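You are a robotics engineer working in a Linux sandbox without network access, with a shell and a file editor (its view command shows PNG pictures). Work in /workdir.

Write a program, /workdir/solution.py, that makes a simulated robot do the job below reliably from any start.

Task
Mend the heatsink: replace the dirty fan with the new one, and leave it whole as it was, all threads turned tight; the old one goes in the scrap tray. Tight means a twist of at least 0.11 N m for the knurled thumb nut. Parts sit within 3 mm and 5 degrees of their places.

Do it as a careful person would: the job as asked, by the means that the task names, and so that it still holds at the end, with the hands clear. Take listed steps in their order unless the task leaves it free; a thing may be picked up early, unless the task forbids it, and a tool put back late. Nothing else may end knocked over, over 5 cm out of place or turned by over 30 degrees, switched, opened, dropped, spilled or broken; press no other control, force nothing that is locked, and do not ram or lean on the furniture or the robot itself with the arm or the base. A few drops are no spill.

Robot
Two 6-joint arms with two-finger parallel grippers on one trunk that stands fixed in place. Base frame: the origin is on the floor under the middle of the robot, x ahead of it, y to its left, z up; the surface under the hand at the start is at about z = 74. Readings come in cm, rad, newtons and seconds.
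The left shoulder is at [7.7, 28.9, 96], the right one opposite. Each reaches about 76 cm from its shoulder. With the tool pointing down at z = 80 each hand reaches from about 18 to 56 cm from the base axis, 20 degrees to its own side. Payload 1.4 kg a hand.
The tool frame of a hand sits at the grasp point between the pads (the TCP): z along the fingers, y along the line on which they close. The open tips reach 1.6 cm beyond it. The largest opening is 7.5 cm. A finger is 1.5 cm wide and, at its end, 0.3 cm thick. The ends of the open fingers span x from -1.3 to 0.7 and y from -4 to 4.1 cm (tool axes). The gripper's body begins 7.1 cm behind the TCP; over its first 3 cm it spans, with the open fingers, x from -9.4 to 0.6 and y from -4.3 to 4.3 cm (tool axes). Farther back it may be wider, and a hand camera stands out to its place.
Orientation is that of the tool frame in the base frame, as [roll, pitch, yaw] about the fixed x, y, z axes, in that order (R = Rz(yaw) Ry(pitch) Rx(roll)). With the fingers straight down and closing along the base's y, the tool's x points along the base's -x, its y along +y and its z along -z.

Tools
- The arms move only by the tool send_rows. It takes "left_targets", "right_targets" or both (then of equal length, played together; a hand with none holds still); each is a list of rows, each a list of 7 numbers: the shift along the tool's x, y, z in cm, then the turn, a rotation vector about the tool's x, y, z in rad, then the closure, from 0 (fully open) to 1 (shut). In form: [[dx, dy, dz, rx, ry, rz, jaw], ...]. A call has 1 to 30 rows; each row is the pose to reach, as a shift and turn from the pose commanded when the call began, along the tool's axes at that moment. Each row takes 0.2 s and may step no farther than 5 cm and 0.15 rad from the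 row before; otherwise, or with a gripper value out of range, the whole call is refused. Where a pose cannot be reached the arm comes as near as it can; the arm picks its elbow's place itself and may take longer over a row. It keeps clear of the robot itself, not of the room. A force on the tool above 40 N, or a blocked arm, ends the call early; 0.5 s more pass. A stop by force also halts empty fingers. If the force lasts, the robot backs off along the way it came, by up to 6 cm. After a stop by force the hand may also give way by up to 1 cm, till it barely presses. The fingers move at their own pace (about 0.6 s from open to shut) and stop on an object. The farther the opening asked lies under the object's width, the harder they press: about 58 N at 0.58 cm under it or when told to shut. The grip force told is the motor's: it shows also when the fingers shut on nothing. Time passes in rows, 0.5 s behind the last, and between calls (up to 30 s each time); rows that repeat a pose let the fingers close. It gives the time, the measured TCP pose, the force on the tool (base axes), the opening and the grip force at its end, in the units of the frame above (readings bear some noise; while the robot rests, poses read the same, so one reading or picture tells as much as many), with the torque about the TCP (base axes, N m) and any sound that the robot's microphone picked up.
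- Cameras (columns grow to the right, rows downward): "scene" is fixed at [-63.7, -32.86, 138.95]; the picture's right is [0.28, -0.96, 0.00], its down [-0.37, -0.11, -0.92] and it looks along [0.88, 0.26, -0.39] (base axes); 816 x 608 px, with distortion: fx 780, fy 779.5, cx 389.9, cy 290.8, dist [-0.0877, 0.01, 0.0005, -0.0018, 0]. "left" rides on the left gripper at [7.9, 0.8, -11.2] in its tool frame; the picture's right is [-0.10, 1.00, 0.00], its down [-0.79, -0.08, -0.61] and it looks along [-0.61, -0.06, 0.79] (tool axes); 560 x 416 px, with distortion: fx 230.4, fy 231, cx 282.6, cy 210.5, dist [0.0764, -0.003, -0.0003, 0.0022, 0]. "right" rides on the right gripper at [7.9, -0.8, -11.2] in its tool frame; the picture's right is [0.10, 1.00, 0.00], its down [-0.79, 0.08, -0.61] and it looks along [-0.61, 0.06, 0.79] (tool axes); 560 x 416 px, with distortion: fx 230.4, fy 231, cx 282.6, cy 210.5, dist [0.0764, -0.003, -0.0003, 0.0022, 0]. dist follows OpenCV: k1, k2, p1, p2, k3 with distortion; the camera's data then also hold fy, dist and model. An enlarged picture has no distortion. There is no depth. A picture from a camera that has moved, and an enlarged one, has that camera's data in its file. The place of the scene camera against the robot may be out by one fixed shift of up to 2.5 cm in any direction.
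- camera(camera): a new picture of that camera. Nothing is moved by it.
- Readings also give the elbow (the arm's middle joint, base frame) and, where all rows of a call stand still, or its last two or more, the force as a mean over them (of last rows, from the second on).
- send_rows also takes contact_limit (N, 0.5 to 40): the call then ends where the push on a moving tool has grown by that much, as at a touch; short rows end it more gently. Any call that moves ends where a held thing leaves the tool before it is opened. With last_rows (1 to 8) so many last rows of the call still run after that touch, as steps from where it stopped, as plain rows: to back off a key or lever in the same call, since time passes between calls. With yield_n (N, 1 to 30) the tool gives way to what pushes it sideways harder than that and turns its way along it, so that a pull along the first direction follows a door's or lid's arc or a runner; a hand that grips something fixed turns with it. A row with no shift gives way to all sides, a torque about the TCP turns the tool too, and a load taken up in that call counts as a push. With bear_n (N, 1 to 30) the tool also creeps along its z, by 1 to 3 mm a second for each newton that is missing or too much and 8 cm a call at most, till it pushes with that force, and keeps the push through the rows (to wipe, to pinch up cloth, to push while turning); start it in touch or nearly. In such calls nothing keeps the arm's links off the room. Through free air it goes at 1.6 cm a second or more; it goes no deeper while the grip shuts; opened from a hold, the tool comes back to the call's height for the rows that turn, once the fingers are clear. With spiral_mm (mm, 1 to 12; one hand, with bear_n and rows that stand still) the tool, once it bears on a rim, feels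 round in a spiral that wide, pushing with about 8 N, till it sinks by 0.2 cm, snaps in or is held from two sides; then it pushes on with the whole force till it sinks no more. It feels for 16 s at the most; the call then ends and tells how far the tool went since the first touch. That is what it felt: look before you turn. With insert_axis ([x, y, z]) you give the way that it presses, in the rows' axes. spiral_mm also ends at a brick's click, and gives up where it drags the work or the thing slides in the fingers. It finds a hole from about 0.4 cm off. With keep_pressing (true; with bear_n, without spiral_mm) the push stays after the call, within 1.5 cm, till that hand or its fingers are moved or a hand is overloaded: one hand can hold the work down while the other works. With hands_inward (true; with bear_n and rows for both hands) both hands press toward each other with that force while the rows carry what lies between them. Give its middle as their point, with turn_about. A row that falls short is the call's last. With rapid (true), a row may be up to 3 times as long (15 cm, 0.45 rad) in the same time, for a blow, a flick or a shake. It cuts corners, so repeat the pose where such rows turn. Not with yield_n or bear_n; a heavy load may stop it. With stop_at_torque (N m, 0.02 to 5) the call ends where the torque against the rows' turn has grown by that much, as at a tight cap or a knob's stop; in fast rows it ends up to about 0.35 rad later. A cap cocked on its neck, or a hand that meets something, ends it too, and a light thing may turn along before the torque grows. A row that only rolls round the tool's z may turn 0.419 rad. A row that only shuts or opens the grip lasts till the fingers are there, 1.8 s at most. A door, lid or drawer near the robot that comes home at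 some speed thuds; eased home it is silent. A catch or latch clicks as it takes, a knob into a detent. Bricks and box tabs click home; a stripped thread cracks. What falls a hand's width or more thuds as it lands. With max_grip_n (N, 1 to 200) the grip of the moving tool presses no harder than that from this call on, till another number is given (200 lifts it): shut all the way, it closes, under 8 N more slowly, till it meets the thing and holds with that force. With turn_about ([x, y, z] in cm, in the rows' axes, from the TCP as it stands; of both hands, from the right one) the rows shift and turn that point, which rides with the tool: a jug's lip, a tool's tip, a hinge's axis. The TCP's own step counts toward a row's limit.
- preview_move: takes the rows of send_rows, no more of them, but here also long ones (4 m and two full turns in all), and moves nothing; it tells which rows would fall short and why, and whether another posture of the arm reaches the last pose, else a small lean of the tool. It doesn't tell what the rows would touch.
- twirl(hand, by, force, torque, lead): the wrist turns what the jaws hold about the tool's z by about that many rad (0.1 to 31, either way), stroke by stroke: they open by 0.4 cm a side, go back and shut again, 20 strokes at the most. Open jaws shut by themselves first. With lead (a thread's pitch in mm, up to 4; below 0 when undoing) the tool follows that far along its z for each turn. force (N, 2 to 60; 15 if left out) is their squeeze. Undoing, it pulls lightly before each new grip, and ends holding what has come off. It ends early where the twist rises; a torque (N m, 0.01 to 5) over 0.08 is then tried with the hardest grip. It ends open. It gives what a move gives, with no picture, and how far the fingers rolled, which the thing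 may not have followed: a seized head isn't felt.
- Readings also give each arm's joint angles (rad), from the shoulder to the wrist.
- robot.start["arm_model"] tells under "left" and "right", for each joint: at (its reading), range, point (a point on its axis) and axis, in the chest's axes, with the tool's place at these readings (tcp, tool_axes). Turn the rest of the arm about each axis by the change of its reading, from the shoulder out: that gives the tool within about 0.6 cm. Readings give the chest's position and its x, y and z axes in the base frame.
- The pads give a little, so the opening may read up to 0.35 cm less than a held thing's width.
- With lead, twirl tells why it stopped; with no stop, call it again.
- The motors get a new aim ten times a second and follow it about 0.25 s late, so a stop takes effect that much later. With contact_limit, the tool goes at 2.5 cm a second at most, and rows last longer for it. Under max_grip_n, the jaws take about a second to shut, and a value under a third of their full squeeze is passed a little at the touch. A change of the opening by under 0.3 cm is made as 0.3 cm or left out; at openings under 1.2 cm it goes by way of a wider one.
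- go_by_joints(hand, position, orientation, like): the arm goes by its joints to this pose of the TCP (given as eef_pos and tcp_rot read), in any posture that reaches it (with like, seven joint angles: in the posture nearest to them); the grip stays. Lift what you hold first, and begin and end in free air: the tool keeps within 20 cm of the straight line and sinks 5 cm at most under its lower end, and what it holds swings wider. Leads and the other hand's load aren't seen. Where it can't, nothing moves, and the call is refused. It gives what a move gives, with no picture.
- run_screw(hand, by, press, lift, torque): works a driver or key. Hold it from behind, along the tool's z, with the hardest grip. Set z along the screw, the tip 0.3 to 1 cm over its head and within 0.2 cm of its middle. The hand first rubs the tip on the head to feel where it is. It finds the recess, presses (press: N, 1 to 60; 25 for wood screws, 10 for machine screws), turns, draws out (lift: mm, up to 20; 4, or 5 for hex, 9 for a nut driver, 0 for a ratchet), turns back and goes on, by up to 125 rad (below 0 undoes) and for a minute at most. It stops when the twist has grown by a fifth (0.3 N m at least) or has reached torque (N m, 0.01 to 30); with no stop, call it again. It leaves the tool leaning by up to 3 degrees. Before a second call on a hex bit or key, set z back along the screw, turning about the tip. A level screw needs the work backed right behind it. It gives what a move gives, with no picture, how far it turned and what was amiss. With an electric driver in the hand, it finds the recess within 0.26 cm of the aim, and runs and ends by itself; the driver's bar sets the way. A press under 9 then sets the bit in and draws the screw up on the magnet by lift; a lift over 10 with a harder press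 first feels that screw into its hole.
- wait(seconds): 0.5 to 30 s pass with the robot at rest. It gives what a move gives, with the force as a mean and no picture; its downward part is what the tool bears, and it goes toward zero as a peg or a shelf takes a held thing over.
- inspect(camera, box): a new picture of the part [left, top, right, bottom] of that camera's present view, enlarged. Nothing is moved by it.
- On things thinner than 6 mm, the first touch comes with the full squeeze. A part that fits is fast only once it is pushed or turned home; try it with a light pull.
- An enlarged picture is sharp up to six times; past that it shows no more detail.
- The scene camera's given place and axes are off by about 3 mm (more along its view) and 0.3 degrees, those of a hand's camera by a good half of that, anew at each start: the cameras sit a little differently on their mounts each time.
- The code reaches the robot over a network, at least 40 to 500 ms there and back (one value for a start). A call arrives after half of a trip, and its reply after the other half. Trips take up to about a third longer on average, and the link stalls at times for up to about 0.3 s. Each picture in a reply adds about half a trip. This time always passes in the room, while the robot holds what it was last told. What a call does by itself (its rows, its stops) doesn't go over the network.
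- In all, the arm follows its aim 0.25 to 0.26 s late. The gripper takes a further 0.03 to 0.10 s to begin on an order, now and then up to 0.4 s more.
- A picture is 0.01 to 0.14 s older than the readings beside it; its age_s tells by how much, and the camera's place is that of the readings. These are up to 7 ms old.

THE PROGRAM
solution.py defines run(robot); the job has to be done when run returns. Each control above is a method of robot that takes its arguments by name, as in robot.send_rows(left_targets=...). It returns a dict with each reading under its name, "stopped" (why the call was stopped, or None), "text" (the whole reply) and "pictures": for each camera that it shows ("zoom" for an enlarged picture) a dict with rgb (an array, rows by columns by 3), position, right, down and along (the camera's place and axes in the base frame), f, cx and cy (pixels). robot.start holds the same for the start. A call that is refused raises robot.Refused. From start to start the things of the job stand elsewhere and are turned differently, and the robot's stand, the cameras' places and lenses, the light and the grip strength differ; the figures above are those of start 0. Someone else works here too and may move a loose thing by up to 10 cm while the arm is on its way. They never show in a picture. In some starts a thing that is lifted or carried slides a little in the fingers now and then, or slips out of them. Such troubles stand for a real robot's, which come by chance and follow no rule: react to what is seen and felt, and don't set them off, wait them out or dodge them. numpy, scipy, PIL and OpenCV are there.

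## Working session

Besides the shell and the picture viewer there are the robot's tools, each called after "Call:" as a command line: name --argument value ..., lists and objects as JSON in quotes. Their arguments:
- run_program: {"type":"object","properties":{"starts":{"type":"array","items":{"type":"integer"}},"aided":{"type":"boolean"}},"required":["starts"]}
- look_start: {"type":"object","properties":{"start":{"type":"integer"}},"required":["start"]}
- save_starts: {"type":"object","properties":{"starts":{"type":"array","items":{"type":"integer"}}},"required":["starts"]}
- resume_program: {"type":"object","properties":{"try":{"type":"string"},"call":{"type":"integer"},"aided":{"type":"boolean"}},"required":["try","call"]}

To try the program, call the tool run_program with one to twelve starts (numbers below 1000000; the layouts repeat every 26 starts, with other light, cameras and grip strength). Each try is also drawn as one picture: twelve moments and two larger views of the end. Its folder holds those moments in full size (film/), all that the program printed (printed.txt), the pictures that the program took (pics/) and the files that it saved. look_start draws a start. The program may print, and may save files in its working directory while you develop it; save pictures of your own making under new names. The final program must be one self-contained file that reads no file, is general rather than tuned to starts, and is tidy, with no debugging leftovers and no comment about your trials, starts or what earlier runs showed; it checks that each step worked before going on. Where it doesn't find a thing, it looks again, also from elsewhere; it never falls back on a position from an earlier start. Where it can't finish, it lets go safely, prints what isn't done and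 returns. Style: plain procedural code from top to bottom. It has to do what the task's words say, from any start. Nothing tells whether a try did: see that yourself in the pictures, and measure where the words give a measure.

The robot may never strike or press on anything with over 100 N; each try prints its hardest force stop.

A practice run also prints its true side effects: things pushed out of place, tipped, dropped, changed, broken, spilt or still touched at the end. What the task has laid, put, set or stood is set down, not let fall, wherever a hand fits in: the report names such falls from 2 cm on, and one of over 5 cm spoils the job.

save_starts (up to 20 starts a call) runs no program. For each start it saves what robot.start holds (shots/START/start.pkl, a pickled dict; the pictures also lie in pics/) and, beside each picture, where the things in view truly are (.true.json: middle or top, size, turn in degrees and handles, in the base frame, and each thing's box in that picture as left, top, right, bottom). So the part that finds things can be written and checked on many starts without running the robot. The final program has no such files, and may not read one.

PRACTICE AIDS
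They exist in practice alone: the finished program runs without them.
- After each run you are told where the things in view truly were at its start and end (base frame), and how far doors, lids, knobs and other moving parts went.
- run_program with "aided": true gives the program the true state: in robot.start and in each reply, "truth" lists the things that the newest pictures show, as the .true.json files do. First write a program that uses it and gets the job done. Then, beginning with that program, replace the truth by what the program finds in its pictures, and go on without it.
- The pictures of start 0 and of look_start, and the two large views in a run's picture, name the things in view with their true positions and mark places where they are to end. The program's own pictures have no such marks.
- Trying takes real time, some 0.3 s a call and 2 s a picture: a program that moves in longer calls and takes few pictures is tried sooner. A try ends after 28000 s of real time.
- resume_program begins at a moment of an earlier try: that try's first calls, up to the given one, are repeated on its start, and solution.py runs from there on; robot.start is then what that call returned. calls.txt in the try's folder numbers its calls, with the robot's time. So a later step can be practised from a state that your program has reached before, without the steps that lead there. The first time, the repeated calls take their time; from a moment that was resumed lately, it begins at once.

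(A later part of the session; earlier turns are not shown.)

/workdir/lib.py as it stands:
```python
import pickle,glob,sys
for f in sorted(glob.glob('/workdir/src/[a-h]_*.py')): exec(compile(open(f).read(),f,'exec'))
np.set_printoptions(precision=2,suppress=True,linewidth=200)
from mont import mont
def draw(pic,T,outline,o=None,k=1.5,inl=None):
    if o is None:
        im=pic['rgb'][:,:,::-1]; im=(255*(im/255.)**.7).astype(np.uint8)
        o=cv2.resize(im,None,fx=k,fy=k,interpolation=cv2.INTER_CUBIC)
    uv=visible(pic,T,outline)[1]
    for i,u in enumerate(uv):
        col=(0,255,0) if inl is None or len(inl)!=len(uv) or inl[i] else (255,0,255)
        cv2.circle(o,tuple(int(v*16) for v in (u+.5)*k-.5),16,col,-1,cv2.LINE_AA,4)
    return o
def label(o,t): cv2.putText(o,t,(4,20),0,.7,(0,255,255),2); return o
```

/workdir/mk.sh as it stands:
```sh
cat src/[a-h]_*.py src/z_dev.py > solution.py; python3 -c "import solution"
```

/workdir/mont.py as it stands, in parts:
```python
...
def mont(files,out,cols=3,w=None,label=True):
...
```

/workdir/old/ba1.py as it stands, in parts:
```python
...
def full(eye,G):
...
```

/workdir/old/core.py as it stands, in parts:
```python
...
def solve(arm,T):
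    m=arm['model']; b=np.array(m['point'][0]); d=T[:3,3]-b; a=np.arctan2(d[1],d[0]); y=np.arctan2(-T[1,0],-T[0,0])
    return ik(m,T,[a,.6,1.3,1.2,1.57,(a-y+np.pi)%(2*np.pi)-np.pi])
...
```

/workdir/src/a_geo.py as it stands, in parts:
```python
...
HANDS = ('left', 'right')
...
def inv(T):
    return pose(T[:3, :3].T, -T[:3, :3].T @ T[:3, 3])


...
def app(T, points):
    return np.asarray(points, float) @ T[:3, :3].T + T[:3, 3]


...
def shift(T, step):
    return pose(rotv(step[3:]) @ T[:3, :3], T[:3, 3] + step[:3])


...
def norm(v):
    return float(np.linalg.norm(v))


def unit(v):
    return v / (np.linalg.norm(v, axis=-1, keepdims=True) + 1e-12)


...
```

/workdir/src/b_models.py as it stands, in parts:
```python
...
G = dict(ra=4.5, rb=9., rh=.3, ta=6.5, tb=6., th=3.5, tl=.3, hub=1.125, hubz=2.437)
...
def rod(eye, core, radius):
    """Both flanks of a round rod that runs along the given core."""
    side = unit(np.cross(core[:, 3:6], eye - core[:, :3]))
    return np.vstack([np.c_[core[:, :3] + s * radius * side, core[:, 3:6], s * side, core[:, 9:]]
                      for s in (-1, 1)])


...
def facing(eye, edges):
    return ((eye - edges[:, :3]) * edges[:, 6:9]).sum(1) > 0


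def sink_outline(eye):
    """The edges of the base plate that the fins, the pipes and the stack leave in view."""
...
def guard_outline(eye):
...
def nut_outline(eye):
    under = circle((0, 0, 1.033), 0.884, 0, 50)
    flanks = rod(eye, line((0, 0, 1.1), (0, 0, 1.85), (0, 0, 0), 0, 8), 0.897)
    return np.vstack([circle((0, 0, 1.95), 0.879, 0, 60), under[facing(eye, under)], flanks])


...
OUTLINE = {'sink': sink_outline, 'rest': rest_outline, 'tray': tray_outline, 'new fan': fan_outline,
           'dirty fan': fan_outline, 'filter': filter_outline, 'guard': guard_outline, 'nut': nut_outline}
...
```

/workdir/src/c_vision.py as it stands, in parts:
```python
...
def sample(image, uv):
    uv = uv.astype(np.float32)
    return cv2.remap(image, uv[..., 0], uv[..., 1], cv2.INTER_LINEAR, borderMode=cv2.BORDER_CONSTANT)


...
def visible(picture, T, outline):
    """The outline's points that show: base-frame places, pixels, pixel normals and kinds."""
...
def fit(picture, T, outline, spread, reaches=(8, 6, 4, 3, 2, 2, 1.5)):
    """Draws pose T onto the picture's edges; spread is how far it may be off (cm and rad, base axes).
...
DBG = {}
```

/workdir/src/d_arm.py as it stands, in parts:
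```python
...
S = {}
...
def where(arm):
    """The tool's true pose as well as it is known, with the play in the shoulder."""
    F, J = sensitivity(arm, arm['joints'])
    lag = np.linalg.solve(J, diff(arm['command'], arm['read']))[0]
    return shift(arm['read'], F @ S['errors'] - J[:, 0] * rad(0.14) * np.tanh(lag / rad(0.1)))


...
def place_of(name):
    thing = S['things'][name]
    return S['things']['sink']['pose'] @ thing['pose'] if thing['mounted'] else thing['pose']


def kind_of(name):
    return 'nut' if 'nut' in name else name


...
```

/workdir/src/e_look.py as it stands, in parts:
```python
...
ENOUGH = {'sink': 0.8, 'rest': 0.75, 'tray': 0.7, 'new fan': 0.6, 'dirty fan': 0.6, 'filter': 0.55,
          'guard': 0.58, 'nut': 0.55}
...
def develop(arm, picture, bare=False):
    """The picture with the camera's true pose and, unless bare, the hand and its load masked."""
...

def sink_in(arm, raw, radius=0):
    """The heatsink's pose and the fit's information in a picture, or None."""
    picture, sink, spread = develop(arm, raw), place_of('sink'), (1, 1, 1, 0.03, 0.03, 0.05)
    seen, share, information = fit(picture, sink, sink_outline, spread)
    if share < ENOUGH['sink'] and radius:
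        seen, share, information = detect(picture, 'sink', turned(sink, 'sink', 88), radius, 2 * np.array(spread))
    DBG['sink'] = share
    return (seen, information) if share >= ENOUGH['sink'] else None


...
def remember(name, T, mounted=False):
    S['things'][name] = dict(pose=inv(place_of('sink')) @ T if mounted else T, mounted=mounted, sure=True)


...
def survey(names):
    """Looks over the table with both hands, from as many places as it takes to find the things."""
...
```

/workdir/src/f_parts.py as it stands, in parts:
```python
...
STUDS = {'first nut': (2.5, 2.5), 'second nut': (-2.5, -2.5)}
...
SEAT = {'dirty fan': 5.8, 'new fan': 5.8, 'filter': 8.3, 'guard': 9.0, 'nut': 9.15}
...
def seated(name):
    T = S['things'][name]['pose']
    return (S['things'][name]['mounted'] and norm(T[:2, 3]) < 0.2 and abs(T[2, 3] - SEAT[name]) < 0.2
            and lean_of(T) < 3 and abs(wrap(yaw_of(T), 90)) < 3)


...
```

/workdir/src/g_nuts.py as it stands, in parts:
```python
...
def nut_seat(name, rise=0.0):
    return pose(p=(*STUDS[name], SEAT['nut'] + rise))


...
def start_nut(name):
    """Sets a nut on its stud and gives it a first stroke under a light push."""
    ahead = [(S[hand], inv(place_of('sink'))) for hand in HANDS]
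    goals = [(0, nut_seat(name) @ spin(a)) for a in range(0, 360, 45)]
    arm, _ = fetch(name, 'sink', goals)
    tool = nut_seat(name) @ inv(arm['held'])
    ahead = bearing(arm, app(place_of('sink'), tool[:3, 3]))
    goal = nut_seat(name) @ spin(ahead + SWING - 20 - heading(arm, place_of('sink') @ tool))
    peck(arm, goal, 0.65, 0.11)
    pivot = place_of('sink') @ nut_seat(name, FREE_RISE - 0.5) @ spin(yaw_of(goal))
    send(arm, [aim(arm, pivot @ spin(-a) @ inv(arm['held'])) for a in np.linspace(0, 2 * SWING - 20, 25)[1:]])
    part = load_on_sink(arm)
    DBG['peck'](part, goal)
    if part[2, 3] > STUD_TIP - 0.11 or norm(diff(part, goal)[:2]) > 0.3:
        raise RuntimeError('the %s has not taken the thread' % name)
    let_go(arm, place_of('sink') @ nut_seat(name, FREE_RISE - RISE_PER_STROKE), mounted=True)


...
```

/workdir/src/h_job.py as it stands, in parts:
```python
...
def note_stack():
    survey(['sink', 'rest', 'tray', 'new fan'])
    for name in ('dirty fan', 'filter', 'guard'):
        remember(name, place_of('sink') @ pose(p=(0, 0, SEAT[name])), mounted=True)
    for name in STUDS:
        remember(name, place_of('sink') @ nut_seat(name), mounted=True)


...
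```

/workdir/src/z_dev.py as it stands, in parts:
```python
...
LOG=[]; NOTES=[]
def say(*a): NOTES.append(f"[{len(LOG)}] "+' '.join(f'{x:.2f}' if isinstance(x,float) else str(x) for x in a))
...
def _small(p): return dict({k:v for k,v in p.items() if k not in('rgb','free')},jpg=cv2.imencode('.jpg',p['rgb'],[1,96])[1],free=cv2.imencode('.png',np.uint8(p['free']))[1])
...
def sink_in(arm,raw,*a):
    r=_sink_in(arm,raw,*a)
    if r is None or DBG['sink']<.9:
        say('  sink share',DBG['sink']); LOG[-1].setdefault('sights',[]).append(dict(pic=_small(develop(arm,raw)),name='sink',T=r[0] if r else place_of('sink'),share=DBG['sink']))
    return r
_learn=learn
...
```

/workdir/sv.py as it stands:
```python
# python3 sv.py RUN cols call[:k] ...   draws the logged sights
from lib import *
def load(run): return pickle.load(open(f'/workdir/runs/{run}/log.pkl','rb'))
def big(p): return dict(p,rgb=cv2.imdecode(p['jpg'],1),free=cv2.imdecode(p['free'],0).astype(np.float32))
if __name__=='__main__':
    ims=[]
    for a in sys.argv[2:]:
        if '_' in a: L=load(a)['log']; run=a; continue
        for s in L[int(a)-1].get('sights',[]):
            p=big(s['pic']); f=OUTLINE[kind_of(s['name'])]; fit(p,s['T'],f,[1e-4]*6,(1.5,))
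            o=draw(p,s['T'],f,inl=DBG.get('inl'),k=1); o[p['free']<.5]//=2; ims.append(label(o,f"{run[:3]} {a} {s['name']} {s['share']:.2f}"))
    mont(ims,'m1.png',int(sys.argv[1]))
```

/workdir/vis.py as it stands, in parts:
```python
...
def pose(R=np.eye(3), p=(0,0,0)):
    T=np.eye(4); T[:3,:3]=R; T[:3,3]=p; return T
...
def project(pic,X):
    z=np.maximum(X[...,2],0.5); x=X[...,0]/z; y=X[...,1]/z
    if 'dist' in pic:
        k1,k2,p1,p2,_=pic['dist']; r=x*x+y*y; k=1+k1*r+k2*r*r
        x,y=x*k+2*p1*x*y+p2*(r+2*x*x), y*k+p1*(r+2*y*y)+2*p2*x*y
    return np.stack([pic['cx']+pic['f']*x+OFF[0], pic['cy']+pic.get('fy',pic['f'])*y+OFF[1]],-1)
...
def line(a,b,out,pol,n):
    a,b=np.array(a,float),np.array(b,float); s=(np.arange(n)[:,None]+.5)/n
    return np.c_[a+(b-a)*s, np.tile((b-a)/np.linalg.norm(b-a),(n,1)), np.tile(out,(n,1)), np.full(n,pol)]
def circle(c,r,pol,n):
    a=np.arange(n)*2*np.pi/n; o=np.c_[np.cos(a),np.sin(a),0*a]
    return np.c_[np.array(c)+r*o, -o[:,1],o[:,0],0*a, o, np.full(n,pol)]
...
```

View /workdir/m1.png

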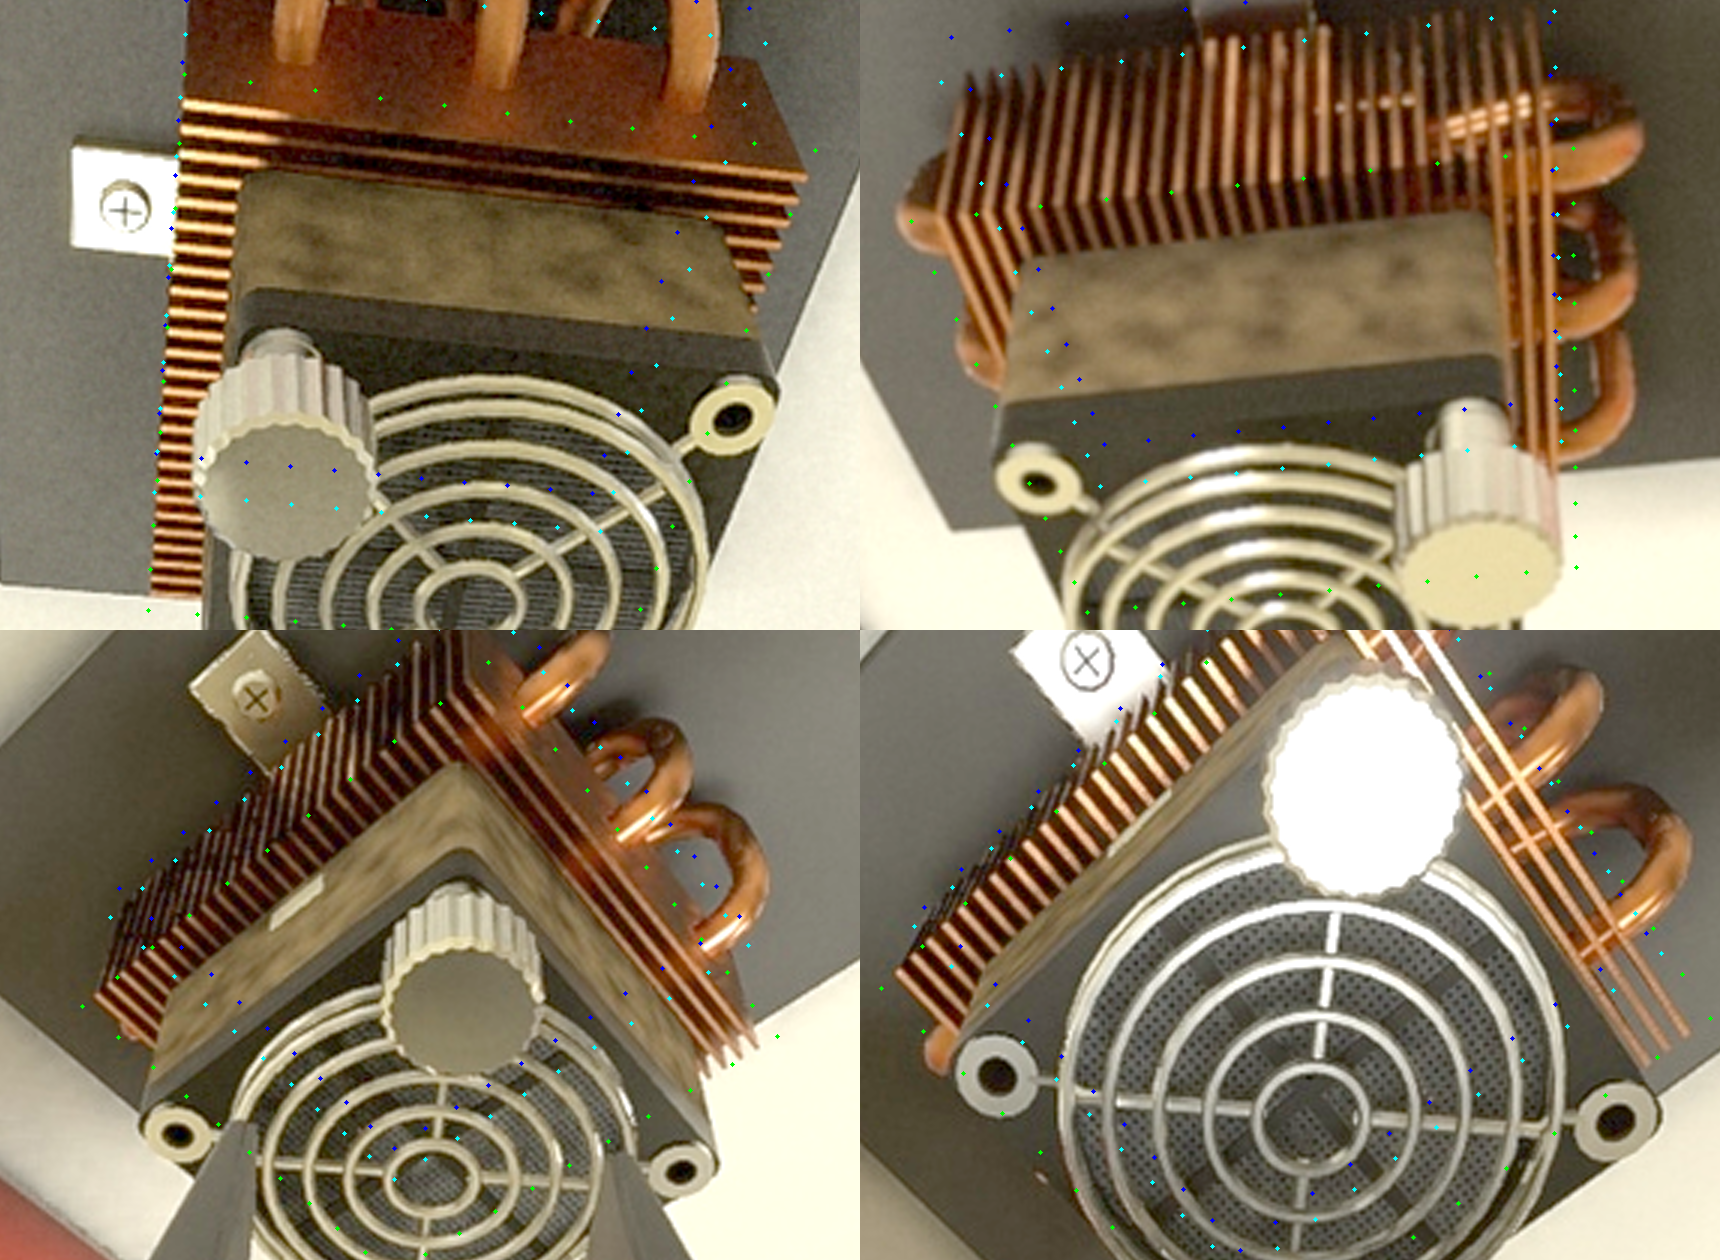

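```bash
cd /workdir; cat > t7.py <<'E'
from sv import *
V=pickle.load(open('v3.pkl','rb'))
rows=[]
for i,(p,T) in enumerate(V):
    eye=app(inv(T),p['camera'][:3,3])
    for x,y in ((1,0),(-1,0),(0,1),(0,-1)):
        out=np.array([x,y,0]); al=np.array([y*7,x*5.5,0]); mid=out*[7.993,6.491,0]
        if (eye-mid)@out<2.0: continue
        P=mid+np.linspace(-1,1,60)[:,None]*al
        a,b=project(p,app(T,P+[0,0,1])),project(p,app(T,P+[0,0,.394]))
        ok=sample(p['free'],b[None])[0]>.99
        if ok.sum()<8: continue
        a,b=a[ok],b[ok]; n=unit(a[-1]-a[0])[::-1]*[-1,1]; n*=np.sign(n@(b-a).mean(0)); w=((b-a)@n).mean()
        s=np.arange(-10,12,.25); prof=sample(p['rgb'].astype(np.float32).mean(2),b[:,None]+s[None,:,None]*n).mean(0)
        im=np.full((110,264,3),255,np.uint8); pts=np.c_[(s+10)*12,105-(prof-prof.min())/max(np.ptp(prof),1)*100].astype(np.int32)
        cv2.line(im,(120,0),(120,110),(0,0,255)); cv2.line(im,(int(120-12*w),0),(int(120-12*w),110),(0,200,0)); cv2.polylines(im,[pts],False,(0,0,0)); cv2.putText(im,'%d %d-%d'%(i,prof.min(),prof.max()),(2,14),0,.45,(0,0,0)); cv2.rectangle(im,(0,0),(263,109),(150,150,150))
        rows.append(im)
mont(rows[:36],'m1.png',6)
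E
python3 t7.py
```

```text
(no output)
```

View /workdir/m1.png

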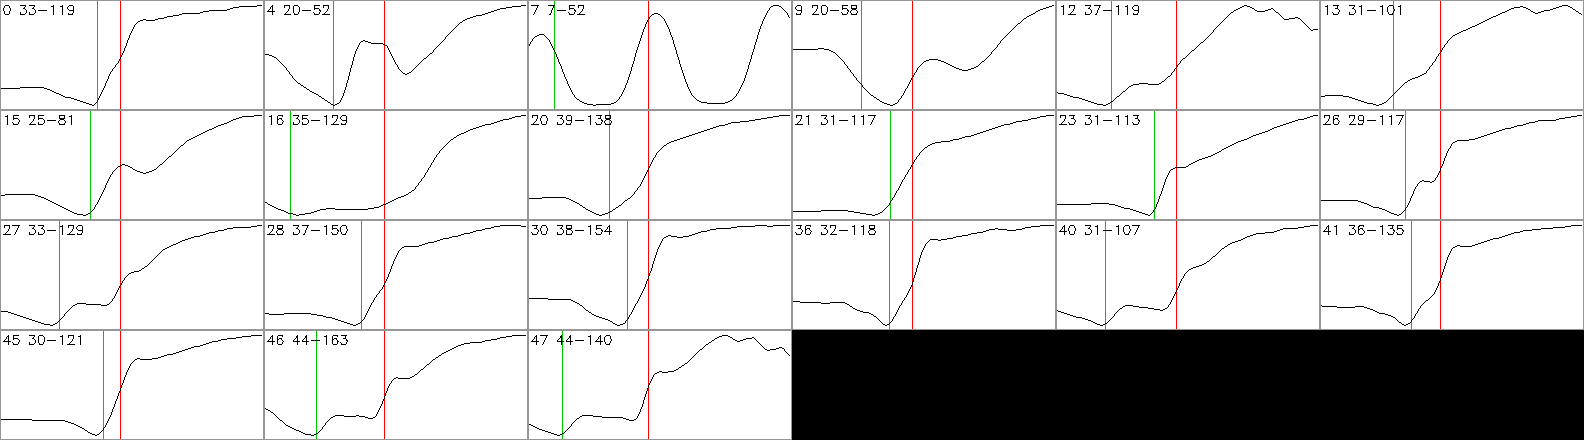

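```bash
cd /workdir; cat > t8.py <<'E'
from sv import *
def lifted(E,z):
    E=E.copy(); E[:,:3]+=z; return E
V=pickle.load(open('v3.pkl','rb'))
def ref(eye):
    E=sink_outline(eye); return np.vstack([E[E[:,2]>.5],lifted(guard_outline(eye-[0,0,9]),[.014,-.014,9.0])])
V=[(p,fit(p,T,ref,(.1,.1,.1,.01,.01,.05),(4,3,2,2,1.5))[0]) for i,(p,T) in enumerate(V) if i!=7]
def variant(z,pol,w,step=1,inset=0):
    def f(eye):
        E=sink_outline(eye); N=E[E[:,2]<.5][::step]; N[:,2]=z; N[:,9]=pol; N[:,10]=w; N[:,:3]-=inset*N[:,6:9]
        return np.vstack([E[E[:,2]>.5],N])
    return f
rng=np.random.default_rng(0); P=rng.normal(size=(len(V),6))*[.06,.06,.04,.003,.003,.003]
for a in [(.394,1,0),(.6,1,0),(.6,1,0,5),(1,0,.06),(1,0,.09),(1,0,.06,1,.03),(1,0,.09,1,.05),(1,0,.12,1,.08),(1,0,0.06,100)]:
    e=[];sh=[]
    for (p,T),d in zip(V,P):
        eye=app(inv(T),p['camera'][:3,3])
        if not (abs(eye[:2])>[9.5,8]).any(): continue
        T1,s,_=fit(p,shift(T,d),variant(*a),(.3,.3,.3,.01,.01,.02)); sh.append(s)
        v=(app(inv(T)@T1,(0,0,9.8))-[0,0,9.8])*10; e.append((norm(v),v[:2]@unit(eye[:2])))
    e=np.array(e); print(a,'rms %.2f max %.2f bias %.2f'%(np.sqrt((e[:,0]**2).mean()),e[:,0].max(),e[:,1].mean()),'share %.2f %.2f'%(np.mean(sh),min(sh)),np.sort(e[:,0])[-8:].round(1))
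E
python3 t8.py
```

```text
(0.394, 1, 0) rms 0.68 max 1.69 bias -0.10 share 1.00 0.90 [0.8 0.8 0.9 1.3 1.4 1.4 1.4 1.7]
(0.6, 1, 0) rms 0.86 max 2.81 bias 0.14 share 0.99 0.89 [0.8 0.8 0.9 1.  1.2 1.8 2.1 2.8]
(0.6, 1, 0, 5) rms 0.82 max 2.59 bias 0.10 share 1.00 0.94 [0.8 0.8 0.9 1.  1.2 1.8 2.1 2.6]
(1, 0, 0.06) rms 0.66 max 1.38 bias -0.09 share 0.99 0.91 [0.8 0.8 0.8 1.  1.1 1.2 1.3 1.4]
(1, 0, 0.09) rms 0.99 max 2.98 bias 0.04 share 0.99 0.89 [1.2 1.2 1.3 1.4 1.5 1.9 2.5 3. ]
(1, 0, 0.06, 1, 0.03) rms 0.76 max 1.79 bias 0.14 share 0.99 0.86 [1.2 1.2 1.2 1.4 1.5 1.6 1.6 1.8]
(1, 0, 0.09, 1, 0.05) rms 1.29 max 3.86 bias 0.37 share 0.99 0.83 [1.1 1.8 1.9 1.9 2.3 2.8 3.4 3.9]
(1, 0, 0.12, 1, 0.08) rms 1.85 max 5.17 bias 0.68 share 0.98 0.84 [1.8 1.8 2.1 2.7 4.  4.2 4.3 5.2]
(1, 0, 0.06, 100) rms 0.60 max 1.23 bias -0.09 share 0.92 0.00 [0.8 0.9 0.9 0.9 1.  1.  1.1 1.2]
```

```bash
cd /workdir; cat > t9.py <<'E'
from sv import *
def lifted(E,z):
    E=E.copy(); E[:,:3]+=z; return E
V=pickle.load(open('v3.pkl','rb'))
def ref(eye):
    E=sink_outline(eye); return np.vstack([E[E[:,2]>.5],E[E[:,2]<.5][::8],lifted(guard_outline(eye-[0,0,9]),[.014,-.014,9.0])])
V=[(p,fit(p,T,ref,(.1,.1,.1,.01,.01,.05),(4,3,2,2,1.5))[0]) for i,(p,T) in enumerate(V) if i!=7]
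def shrink(p,k):
    if k>=1: return p
    h,w=p['rgb'].shape[:2]; M=np.float32([[k,0,(k-1)/2],[0,k,(k-1)/2]]); size=(int(w*k),int(h*k))
    return dict(p,rgb=cv2.warpAffine(cv2.GaussianBlur(p['rgb'],(0,0),.35/k),M,size),free=cv2.warpAffine(p['free'],M,size),f=p['f']*k,cx=p['cx']*k,cy=p['cy']*k)
G.update(rt=.879,zt=1.95,ru=.884,zu=1.033,rf=.897,rn=.8,zn=2.0)
def outline(near):
    def f(eye):
        under = circle((0, 0, G['zu']), G['ru'], 0, 50); top=circle((0, 0, G['zt']), G['rt'], 0, 60); top2=circle((0, 0, G['zn']), G['rn'], 0, 60)
        flanks = rod(eye, line((0, 0, 1.1), (0, 0, 1.85), (0, 0, 0), 0, 8), G['rf'])
        m=circle((0,0,0),0,0,60); m=facing(eye,m); mu=facing(eye,circle((0,0,0),0,0,50))
        return np.vstack([top[~m], under[mu], flanks]+([top2[m]] if near else []))
    return f
for scale in (18,24,40):
  for near in (0,1):
    f=outline(near); F=[]
    for p,T in V:
        for n in STUDS:
            N=T@nut_seat(n); q=shrink(p,scale*norm(p['camera'][:3,3]-N[:3,3])/p['f'])
            if visible(q,N,f)[4].mean()>.8: F.append((q,N))
    keys=['rt','zt','ru','zu','rf']+['rn','zn']*near
    for it in range(3):
        Hs=np.eye(len(keys))/.1**2; bs=np.zeros(len(keys))
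        for q,N in F:
            fit(q,N,f,[1e-5]*6,(2.5,)); D=dict(DBG); eye=app(inv(N),q['camera'][:3,3])
            def res(): return ((D['q']-project(q,app(N,f(eye)[D['keep'],:3])))*D['n']).sum(1)
            r=res(); Jg=[]
            for k in keys: G[k]+=1e-4; Jg.append((r-res())/1e-4); G[k]-=1e-4
            w=1/(1+(r/1.2)**2); Jg=np.array(Jg).T*w[:,None]; Hs+=Jg.T@Jg; bs+=Jg.T@(r*w)
        for k,d in zip(keys,np.linalg.solve(Hs,bs)): G[k]+=d
    R=[];rng=np.random.default_rng(0)
    for q,N in F:
        T,s,_=fit(q,shift(N,np.r_[rng.normal(size=3)*.05,0,0,0]),f,(.3,.3,.05,.003,.003,.001),(6,4,3,2,2,1.5))
        eye, top = app(inv(N), [q['camera'][:3, 3], app(T, (0, 0, 1.5))]); ray = top - eye
        nearest = eye - ray * (eye[:2] @ ray[:2]) / (ray[:2] @ ray[:2]); R.append((s,norm(nearest[:2])*10,(nearest[2]-1.5)*10,norm(eye[:2])))
    R=np.array(R); print(scale,near,len(F),'share',np.percentile(R[:,0],[0,10,50]),'lat',np.percentile(R[:,1],[50,90,100]),'rise',np.percentile(R[:,2],[0,10,50,90,100]),{k:round(float(G[k]),3) for k in keys})
E
python3 t9.py
```

```text
18 0 71 share [0.51 0.69 0.86] lat [0.13 0.3  0.38] rise [-2.96 -0.3   0.02  0.44  0.86] {'rt': 0.896, 'zt': 1.952, 'ru': 0.9, 'zu': 0.999, 'rf': 0.915}
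18 1 74 share [0.41 0.59 0.78] lat [0.17 0.3  0.39] rise [-2.38 -0.44  0.04  0.44  0.93] {'rt': 0.9, 'zt': 1.948, 'ru': 0.901, 'zu': 1.0, 'rf': 0.918, 'rn': 0.835, 'zn': 2.049}
24 0 71 share [0.58 0.66 0.85] lat [0.12 0.25 0.38] rise [-2.17 -0.27  0.04  0.38  0.71] {'rt': 0.904, 'zt': 1.945, 'ru': 0.903, 'zu': 1.0, 'rf': 0.92}
24 1 74 share [0.34 0.6  0.82] lat [0.12 0.24 0.31] rise [-2.18 -0.45  0.01  0.34  0.7 ] {'rt': 0.905, 'zt': 1.944, 'ru': 0.903, 'zu': 1.001, 'rf': 0.92, 'rn': 0.828, 'zn': 2.046}
40 0 72 share [0.52 0.64 0.85] lat [0.12 0.24 0.6 ] rise [-1.02 -0.26  0.04  0.38  5.85] {'rt': 0.906, 'zt': 1.943, 'ru': 0.905, 'zu': 1.003, 'rf': 0.921}
40 1 74 share [0.34 0.55 0.84] lat [0.13 0.23 0.31] rise [-2.21 -0.47  0.02  0.31  0.59] {'rt': 0.907, 'zt': 1.943, 'ru': 0.905, 'zu': 1.004, 'rf': 0.921, 'rn': 0.821, 'zn': 2.035}
```

```bash
cd /workdir; python3 - <<'E'
import re
def sub(f,a,b):
    s=open(f).read(); assert s.count(a)==1,(f,a,s.count(a)); open(f,'w').write(s.replace(a,b))
sub('src/b_models.py','''    under = circle((0, 0, 1.033), 0.884, 0, 50)
    flanks = rod(eye, line((0, 0, 1.1), (0, 0, 1.85), (0, 0, 0), 0, 8), 0.897)
    return np.vstack([circle((0, 0, 1.95), 0.879, 0, 60), under[facing(eye, under)], flanks])
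''','''    top, under = circle((0, 0, 1.945), 0.905, 0, 64), circle((0, 0, 1.0), 0.903, 0, 64)
    flanks = rod(eye, line((0, 0, 1.1), (0, 0, 1.85), (0, 0, 0), 0, 8), 0.92)
    return np.vstack([top[~facing(eye, top)], under[facing(eye, under)], flanks])
''')
sub('src/e_look.py','''    return (seen, information) if share >= ENOUGH['sink'] else None
''','''    if share < ENOUGH['sink']:
        return None
    seen, DBG['stack'], information = fit(picture, seen, stack_outline, (0.3, 0.3, 0.3, 0.02, 0.02, 0.02), (5, 4, 3, 2, 1.5))
    return seen, information
''')
sub('src/e_look.py','''def sink_in(''','''def stack_outline(eye):
    """The plate, with few points on its shadowy near edges, and whatever is uppermost on the studs."""
    plate = sink_outline(eye)
    top = next((name for name in ('guard', 'filter', 'dirty fan', 'new fan') if name in S['things'] and seated(name)), None)
    if top:
        upper = OUTLINE[top](eye - [0, 0, SEAT[top]])
        upper[:, 2] += SEAT[top]
    else:
        upper = np.vstack([line((x, y, 6.3), (x, y, 9.6), (1, 0, 0), 0, 30, 0.2) for x, y in STUDS.values()])
    return np.vstack([plate[plate[:, 2] > 0.5], plate[plate[:, 2] < 0.5][::5], upper])


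def sink_in(''')
sub('src/h_job.py','''    survey(['sink', 'rest', 'tray', 'new fan'])
    for name in ('dirty fan', 'filter', 'guard'):
        remember(name, place_of('sink') @ pose(p=(0, 0, SEAT[name])), mounted=True)
    for name in STUDS:
        remember(name, place_of('sink') @ nut_seat(name), mounted=True)
''','''    for name in ('dirty fan', 'filter', 'guard', *STUDS):
        S['things'][name] = dict(pose=pose(p=(*STUDS.get(name, (0, 0)), SEAT[kind_of(name)])), mounted=True, sure=True)
    survey(['sink', 'rest', 'tray', 'new fan'])
''')
sub('src/g_nuts.py','''    ahead = [(S[hand], inv(place_of('sink'))) for hand in HANDS]
''','')
sub('src/z_dev.py',"""    if r is None or DBG['sink']<.9:
        say('  sink share',DBG['sink']); LOG[-1].setdefault('sights',[]).append(dict(pic=_small(develop(arm,raw)),name='sink',T=r[0] if r else place_of('sink'),share=DBG['sink']))
""","""    if r is None or DBG['sink']<.85: say('  sink share',DBG['sink'])
    LOG[-1].setdefault('sights',[]).append(dict(pic=_small(develop(arm,raw)),name='sink',T=r[0] if r else place_of('sink'),share=DBG['sink'],stack=DBG.get('stack'),E=stack_outline(app(inv(place_of('sink')),(where(arm)@arm['mount'])[:3,3])).astype(np.float16)))
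""")
sub('sv.py',"f=OUTLINE[kind_of(s['name'])];","f=OUTLINE[kind_of(s['name'])] if 'E' not in s else (lambda eye:s['E'].astype(float));")
E
sh mk.sh
```

```text
(no output)
```

Call:
run_program --starts '[3,1]'

```text
start 3: the program ran to its end; ended at 329 s after 144 calls; force stops 0; side effects: cool nut is still touched; picture: runs/022_start3/film.png
truly, at the start (base frame, cm): new fan middle [22.9, -13.7, 75.2], turned 98.0 degrees; dust filter middle [41.7, -4.9, 82.6], turned -135.0 degrees; wire guard middle [41.7, -4.9, 83.4], turned -135.0 degrees; knurled thumb nut middle [41.7, -1.4, 84.1], turned -135.0 degrees; knurled thumb nut middle [41.7, -8.5, 84.1], turned -135.0 degrees; dirty fan middle [41.7, -4.9, 81.0], turned -135.0 degrees; cool scrap top [53.4, 9.6, 74.4], turned -135.0 degrees; ribbed parts rest middle [37.1, -23.0, 74.6], turned -135.0 degrees; copper heatsink middle [41.7, -4.9, 78.9], turned -135.0 degrees; brown parts box lid flap middle [24.0, -27.6, 74.1], turned to 0.0 degrees (shut 90.0, open 0.0); scrap tray middle [53.4, 9.6, 75.7], turned -135.0 degrees; brown parts box lid middle [17.5, -34.1, 74.1], turned to 0.0 degrees (shut 90.0, open 0.0); brown parts box left lid wing middle [10.2, -26.4, 74.1], turned to 0.0 degrees (shut 90.0, open 0.0); brown parts box right lid wing middle [25.3, -41.4, 74.1], turned to 0.0 degrees (shut 90.0, open 0.0); leaflet middle [69.7, -30.3, 87.3], turned -130.0 degrees
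truly, at the end (base frame, cm): new fan middle [22.9, -13.7, 75.2], turned 98.0 degrees; dust filter middle [41.7, -4.9, 82.6], turned -135.0 degrees; wire guard middle [41.7, -4.9, 83.4], turned -135.0 degrees; knurled thumb nut middle [27.2, -4.6, 80.5], turned 148.0 degrees; knurled thumb nut middle [41.7, -8.5, 84.1], turned -135.0 degrees; dirty fan middle [41.7, -4.9, 81.0], turned -135.0 degrees; cool scrap top [53.4, 9.6, 74.4], turned -135.0 degrees; copper heatsink middle [41.7, -4.9, 78.9], turned -135.0 degrees; ribbed parts rest middle [37.1, -23.0, 74.6], turned -135.0 degrees; brown parts box lid flap middle [24.0, -27.6, 74.1], turned to 0.0 degrees (shut 90.0, open 0.0); brown parts box right lid wing middle [25.3, -41.4, 74.1], turned to 0.0 degrees (shut 90.0, open 0.0); brown parts box left lid wing middle [10.2, -26.4, 74.1], turned to 0.0 degrees (shut 90.0, open 0.0); brown parts box lid middle [17.5, -34.1, 74.1], turned to 0.0 degrees (shut 90.0, open 0.0); scrap tray middle [53.4, 9.6, 75.7], turned -135.0 degrees; brown parts box right back ear middle [18.9, -49.3, 74.1], turned to 0.0 degrees (shut 90.0, open 0.0); brown parts box back wall middle [10.7, -41.0, 74.1], turned to -0.0 degrees (shut 90.0, open 0.0)
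truly, parts that move: brown parts box lid flap turns from 90 (shut) to 0 (open) degrees: 0 at the start, 0 to 0 on the way, 0 at the end; brown parts box lid turns from 90 (shut) to 0 (open) degrees: 0 at the start, 0 to 0 on the way, 0 at the end; brown parts box left lid wing turns from 90 (shut) to 0 (open) degrees: 0 at the start, 0 to 0 on the way, 0 at the end; brown parts box right lid wing turns from 90 (shut) to 0 (open) degrees: 0 at the start, 0 to 0 on the way, 0 at the end; brown parts box back wall turns from 90 (shut) to 0 (open) degrees: -0 at the start, -0 to -0 on the way, -0 at the end; brown parts box right back ear turns from 90 (shut) to 0 (open) degrees: 0 at the start, 0 to 0 on the way, 0 at the end
Trying again: the first nut does not show in the hand
Trying again: the first nut does not show in the hand
Trying again: the first nut does not show in the hand
Trying again: the first nut does not show in the hand
Trying again: the first nut does not show in the hand
Trying again: the first nut does not show in the hand
CRASH RuntimeError('too many mishaps')

start 1: the program ran to its end; ended at 267 s after 141 calls; force stops 0; side effects: cool nut is still touched; picture: runs/022_start1/film.png
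truly, at the start (base frame, cm): new fan middle [29.9, 1.9, 75.2], turned 8.0 degrees; dust filter middle [48.8, 9.2, 82.6], turned -135.0 degrees; wire guard middle [48.8, 9.2, 83.4], turned -135.0 degrees; knurled thumb nut middle [48.8, 12.7, 84.1], turned -135.0 degrees; knurled thumb nut middle [48.8, 5.7, 84.1], turned -135.0 degrees; dirty fan middle [48.8, 9.2, 81.0], turned -135.0 degrees; cool scrap top [60.5, 23.7, 74.4], turned -135.0 degrees; brown parts box lid flap middle [31.1, -13.4, 74.1], turned to 0.0 degrees (shut 90.0, open 0.0); brown parts box left lid wing middle [17.3, -12.2, 74.1], turned to 0.0 degrees (shut 90.0, open 0.0); brown parts box lid middle [24.6, -20.0, 74.1], turned to 0.0 degrees (shut 90.0, open 0.0); ribbed parts rest middle [44.2, -8.8, 74.6], turned -135.0 degrees; copper heatsink middle [48.8, 9.2, 78.9], turned -135.0 degrees; brown parts box right lid wing middle [32.3, -27.3, 74.1], turned to 0.0 degrees (shut 90.0, open 0.0); brown parts box back wall middle [17.7, -26.8, 74.1], turned to -0.0 degrees (shut 90.0, open 0.0); brown parts box right back ear middle [26.0, -35.1, 74.1], turned to 0.0 degrees (shut 90.0, open 0.0); scrap tray middle [60.5, 23.7, 75.7], turned -135.0 degrees
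truly, at the end (base frame, cm): new fan middle [29.9, 1.9, 75.2], turned 8.0 degrees; dust filter middle [48.8, 9.2, 82.6], turned -135.0 degrees; wire guard middle [48.8, 9.2, 83.4], turned -135.0 degrees; knurled thumb nut middle [34.5, 10.5, 80.5], turned 150.0 degrees; knurled thumb nut middle [48.8, 5.7, 84.1], turned -135.0 degrees; dirty fan middle [48.8, 9.2, 81.0], turned -135.0 degrees; cool scrap top [60.5, 23.7, 74.4], turned -135.0 degrees; copper heatsink middle [48.8, 9.2, 78.9], turned -135.0 degrees; ribbed parts rest middle [44.2, -8.8, 74.6], turned -135.0 degrees; brown parts box lid flap middle [31.1, -13.4, 74.1], turned to 0.0 degrees (shut 90.0, open 0.0); brown parts box right back ear middle [26.0, -35.1, 74.1], turned to 0.0 degrees (shut 90.0, open 0.0); leaflet middle [34.2, -57.5, 87.3], turned -135.0 degrees; brown parts box right side middle [18.8, -42.3, 74.1], turned to 0.0 degrees (shut 90.0, open 0.0); brown parts box left lid wing middle [17.3, -12.2, 74.1], turned to 0.0 degrees (shut 90.0, open 0.0); brown parts box right lid wing middle [32.3, -27.3, 74.1], turned to 0.0 degrees (shut 90.0, open 0.0); scrap tray middle [60.5, 23.7, 75.7], turned -135.0 degrees
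truly, parts that move: brown parts box lid flap turns from 90 (shut) to 0 (open) degrees: 0 at the start, 0 to 0 on the way, 0 at the end; brown parts box left lid wing turns from 90 (shut) to 0 (open) degrees: 0 at the start, 0 to 0 on the way, 0 at the end; brown parts box lid turns from 90 (shut) to 0 (open) degrees: 0 at the start, 0 to 0 on the way, 0 at the end; brown parts box right lid wing turns from 90 (shut) to 0 (open) degrees: 0 at the start, 0 to 0 on the way, 0 at the end; brown parts box back wall turns from 90 (shut) to 0 (open) degrees: -0 at the start, -0 to -0 on the way, -0 at the end; brown parts box right back ear turns from 90 (shut) to 0 (open) degrees: 0 at the start, 0 to 0 on the way, 0 at the end; brown parts box right side turns from 90 (shut) to 0 (open) degrees: 0 at the start, 0 to 0 on the way, 0 at the end
Trying again: the first nut does not show in the hand
Trying again: the first nut does not show in the hand
Trying again: the first nut does not show in the hand
Trying again: the first nut does not show in the hand
Trying again: the first nut does not show in the hand
Trying again: the first nut does not show in the hand
CRASH RuntimeError('too many mishaps')
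```

```bash
cd /workdir; grep -v "learn\|^ \|^$" runs/022_start3/notes.txt | head -40 | cut -c1-170; grep -c "" runs/022_start3/notes.txt; grep "stroke\|lift\|learn" runs/022_start1/notes.txt | tail -22 | cut -c1-150
```

```text
[0] STEP find the things 0
[14] STEP take off the first nut None
[29]   stroke [-0.   -0.02  0.08] 0.79 -0.03 0.01
[37]   stroke [-0.01 -0.04  0.26] 0.72 -0.01 0.03
[46]   stroke [-0.01 -0.05  0.58] 0.81 -0.03 0.00
[53]   stroke [-0.01 -0.09  1.02] 0.76 -0.03 -0.01
[61]   stroke [-0.01 -0.04  1.45] 0.84 -0.02 0.03
[68]   stroke [-0.01 -0.03  1.9 ] 0.66 -0.01 0.02
[76]   stroke [-0.02 -0.09  2.28] 0.68 0.00 0.03
[83]   stroke [-0.02 -0.11  2.72] 0.70 -0.04 -0.01
[90]   stroke [-0.   -0.    3.05] 0.76 -0.03 0.04
[95]   lift 0.04
[101]   stroke [-0.01 -0.03  3.41] 0.71 0.00 0.00
[106]   lift -0.03
[112]   stroke [-0.01 -0.05  3.79] 0.72 -0.03 0.01
[117]   lift 0.98
[119]   plan first nut 0.05 left tilt 12 turn 7 goal [27.5 -5.  74. ] 135
[122]   sight first nut held 0.39 [-0.05 -0.37 -0.51 -0.07  0.    0.  ]
[122] MISHAP RuntimeError: the first nut does not show in the hand @ take_off_nut lay check_hold
[124]   plan first nut 0.05 left tilt 12 turn 7 goal [27.5 -5.  74. ] 135
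[126]   sight first nut held 0.41 [ 0.68 -0.85 -0.1  -0.12 -0.04  0.  ]
[126] MISHAP RuntimeError: the first nut does not show in the hand @ take_off_nut lay check_hold
[128]   plan first nut 0.05 left tilt 12 turn 7 goal [27.5 -5.  74. ] 135
[130]   sight first nut held 0.42 [ 6.07 -9.24  0.53  0.03  0.08  0.  ]
[130] MISHAP RuntimeError: the first nut does not show in the hand @ take_off_nut lay check_hold
[132]   plan first nut 0.05 left tilt 12 turn 7 goal [27.5 -5.  74. ] 135
[134]   sight first nut held 0.41 [ 6.98 -8.79  0.66  0.03  0.08  0.  ]
[134] MISHAP RuntimeError: the first nut does not show in the hand @ take_off_nut lay check_hold
[136]   plan first nut 0.05 left tilt 12 turn 7 goal [27.5 -5.  74. ] 135
[138]   sight first nut held 0.42 [ 6.24 -9.38  0.49  0.01  0.09  0.  ]
[138] MISHAP RuntimeError: the first nut does not show in the hand @ take_off_nut lay check_hold
[140]   plan first nut 0.05 left tilt 12 turn 7 goal [27.5 -5.  74. ] 135
[142]   sight first nut held 0.40 [ 6.49 -9.15  0.22  0.03  0.09 -0.  ]
[142] MISHAP RuntimeError: the first nut does not show in the hand @ take_off_nut lay check_hold
[144] CRASH Traceback (most recent call last):
RuntimeError: too many mishaps
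[144] END 415.41 12.37
55
[5]   learn left [-0.26  0.13  2.85 -3.36  0.05  0.01] 2.77
[10]   learn right [15.66 11.19  8.87  1.19 -1.29  0.14] 0.47
[12]   learn left [-0.44  0.59  1.74 -0.47  0.01  0.14] 2.84
[14]   learn right [ 3.13 -1.47  0.82  0.32 -0.07 -0.36] 2.57
[17]   learn left [ 4.18  0.88  4.25 -0.17 -0.67  0.03] 1.51
[19]   learn left [-2.01 -0.65  0.57 -0.17  0.01  0.  ] 3.66
[21]   learn left [-0.84  2.32 -0.49  0.26  0.21  0.09] 3.74
[23]   learn left [-0.37 -0.05  0.08 -0.05 -0.13  0.09] 0.74
[29]   stroke [-0.01  0.06  0.05] 0.76 -0.03 0.03
[36]   stroke [-0.    0.02  0.4 ] 0.94 -0.01 0.01
[44]   stroke [-0.02  0.1   0.83] 0.86 0.00 0.05
[51]   stroke [-0.    0.01  1.21] 0.84 0.00 0.04
[58]   stroke [-0.    0.03  1.61] 0.84 0.00 0.04
[65]   stroke [ 0.   -0.02  2.05] 0.85 -0.02 0.01
[72]   stroke [ 0.   -0.01  2.41] 0.85 0.01 0.03
[80]   stroke [-0.    0.    2.74] 0.86 -0.04 -0.01
[87]   stroke [ 0.01 -0.04  3.24] 0.84 -0.01 -0.01
[92]   lift 0.01
[98]   stroke [-0.    0.01  3.55] 0.85 -0.01 0.01
[103]   lift 0.06
[109]   stroke [-0.01  0.07  3.96] 0.89 -0.01 0.02
[114]   lift 0.53
```

```bash
cd /workdir; python3 sv.py 3 022_start3 122 126 022_start1 119
```

```text
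(no output)
```

View /workdir/m1.png

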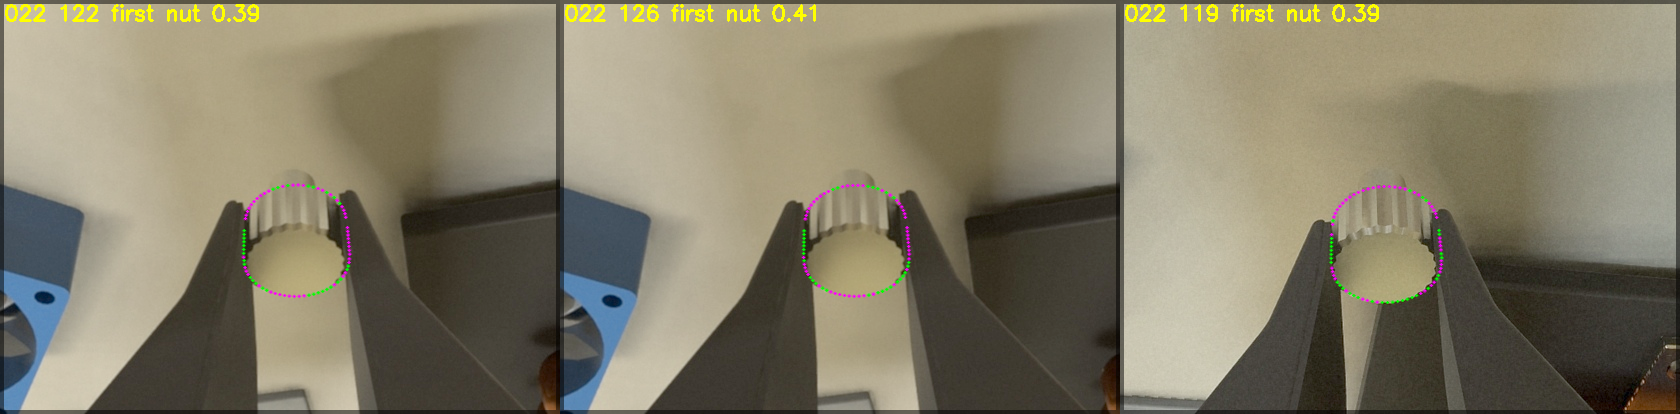

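```bash
cd /workdir; cat > t9.py <<'E'
from sv import *
def shrink(p,k):
    if k>=1: return p
    h,w=p['rgb'].shape[:2]; M=np.float32([[k,0,(k-1)/2],[0,k,(k-1)/2]]); size=(int(w*k),int(h*k))
    return dict(p,rgb=cv2.warpAffine(cv2.GaussianBlur(p['rgb'],(0,0),.35/k),M,size),free=cv2.warpAffine(p['free'],M,size),f=p['f']*k,cx=p['cx']*k,cy=p['cy']*k)
def outline(near,rn=.83,zn=2.04):
    def f(eye):
        E=nut_outline(eye); top=circle((0,0,zn),rn,0,48)
        return np.vstack([E]+([top[facing(eye,top)]] if near else []))
    return f
X={'held':[],'stud':[],'table':[]}
for run in ('022_start3','022_start1'):
    n=0
    for i,l in enumerate(load(run)['log']):
        for s in l.get('sights',[]):
            if 'nut' in s['name']: X['held' if i>117 else 'stud'].append((big(s['pic']),s['expected']))
for o in pickle.load(open('fits.pkl','rb')):
    if o['kind']=='nut' and o['fr']>.5: X.setdefault('old '+o['st'],[]).append((o['p'],o['T']))
for scale in (16,22,30,45):
  for near in (0,1):
    f=outline(near); out=[]
    for k,L in X.items():
        if not L: continue
        sh=[];ab=[]
        for p,T in L:
            q=shrink(p,scale*norm(p['camera'][:3,3]-T[:3,3])/p['f'])
            sh.append(fit(q,T,f,(.3,.3,.1,.01,.01,.001),(5,4,3,2,2,1.5))[1])
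            ab.append(fit(q,shift(T,np.r_[p['camera'][:3,:3]@[0,-2.6,0],0,0,0]),f,(.3,.3,.1,.01,.01,.001),(5,4,3,2,2,1.5))[1])
        out.append('%s %.2f %.2f/%.2f'%(k,min(sh),np.median(sh),max(ab)))
    print(scale,near,' | '.join(out))
E
python3 t9.py
```

```text
16 0 held 0.45 0.50/0.21 | stud 0.78 0.84/0.54 | old table 0.46 0.68/0.32 | old stud 0.77 0.85/0.64
16 1 held 0.50 0.57/0.19 | stud 0.71 0.78/0.52 | old table 0.44 0.68/0.25 | old stud 0.58 0.81/0.58
22 0 held 0.42 0.46/0.11 | stud 0.76 0.82/0.46 | old table 0.51 0.70/0.25 | old stud 0.69 0.85/0.52
22 1 held 0.55 0.56/0.08 | stud 0.73 0.80/0.40 | old table 0.51 0.74/0.19 | old stud 0.58 0.83/0.46
30 0 held 0.38 0.40/0.00 | stud 0.65 0.81/0.39 | old table 0.46 0.68/0.21 | old stud 0.60 0.79/0.53
30 1 held 0.39 0.50/0.01 | stud 0.67 0.82/0.36 | old table 0.54 0.70/0.16 | old stud 0.46 0.82/0.40
45 0 held 0.28 0.38/0.00 | stud 0.68 0.82/0.41 | old table 0.44 0.69/0.17 | old stud 0.55 0.76/0.45
45 1 held 0.25 0.30/0.00 | stud 0.70 0.82/0.36 | old table 0.42 0.72/0.13 | old stud 0.41 0.78/0.43
```

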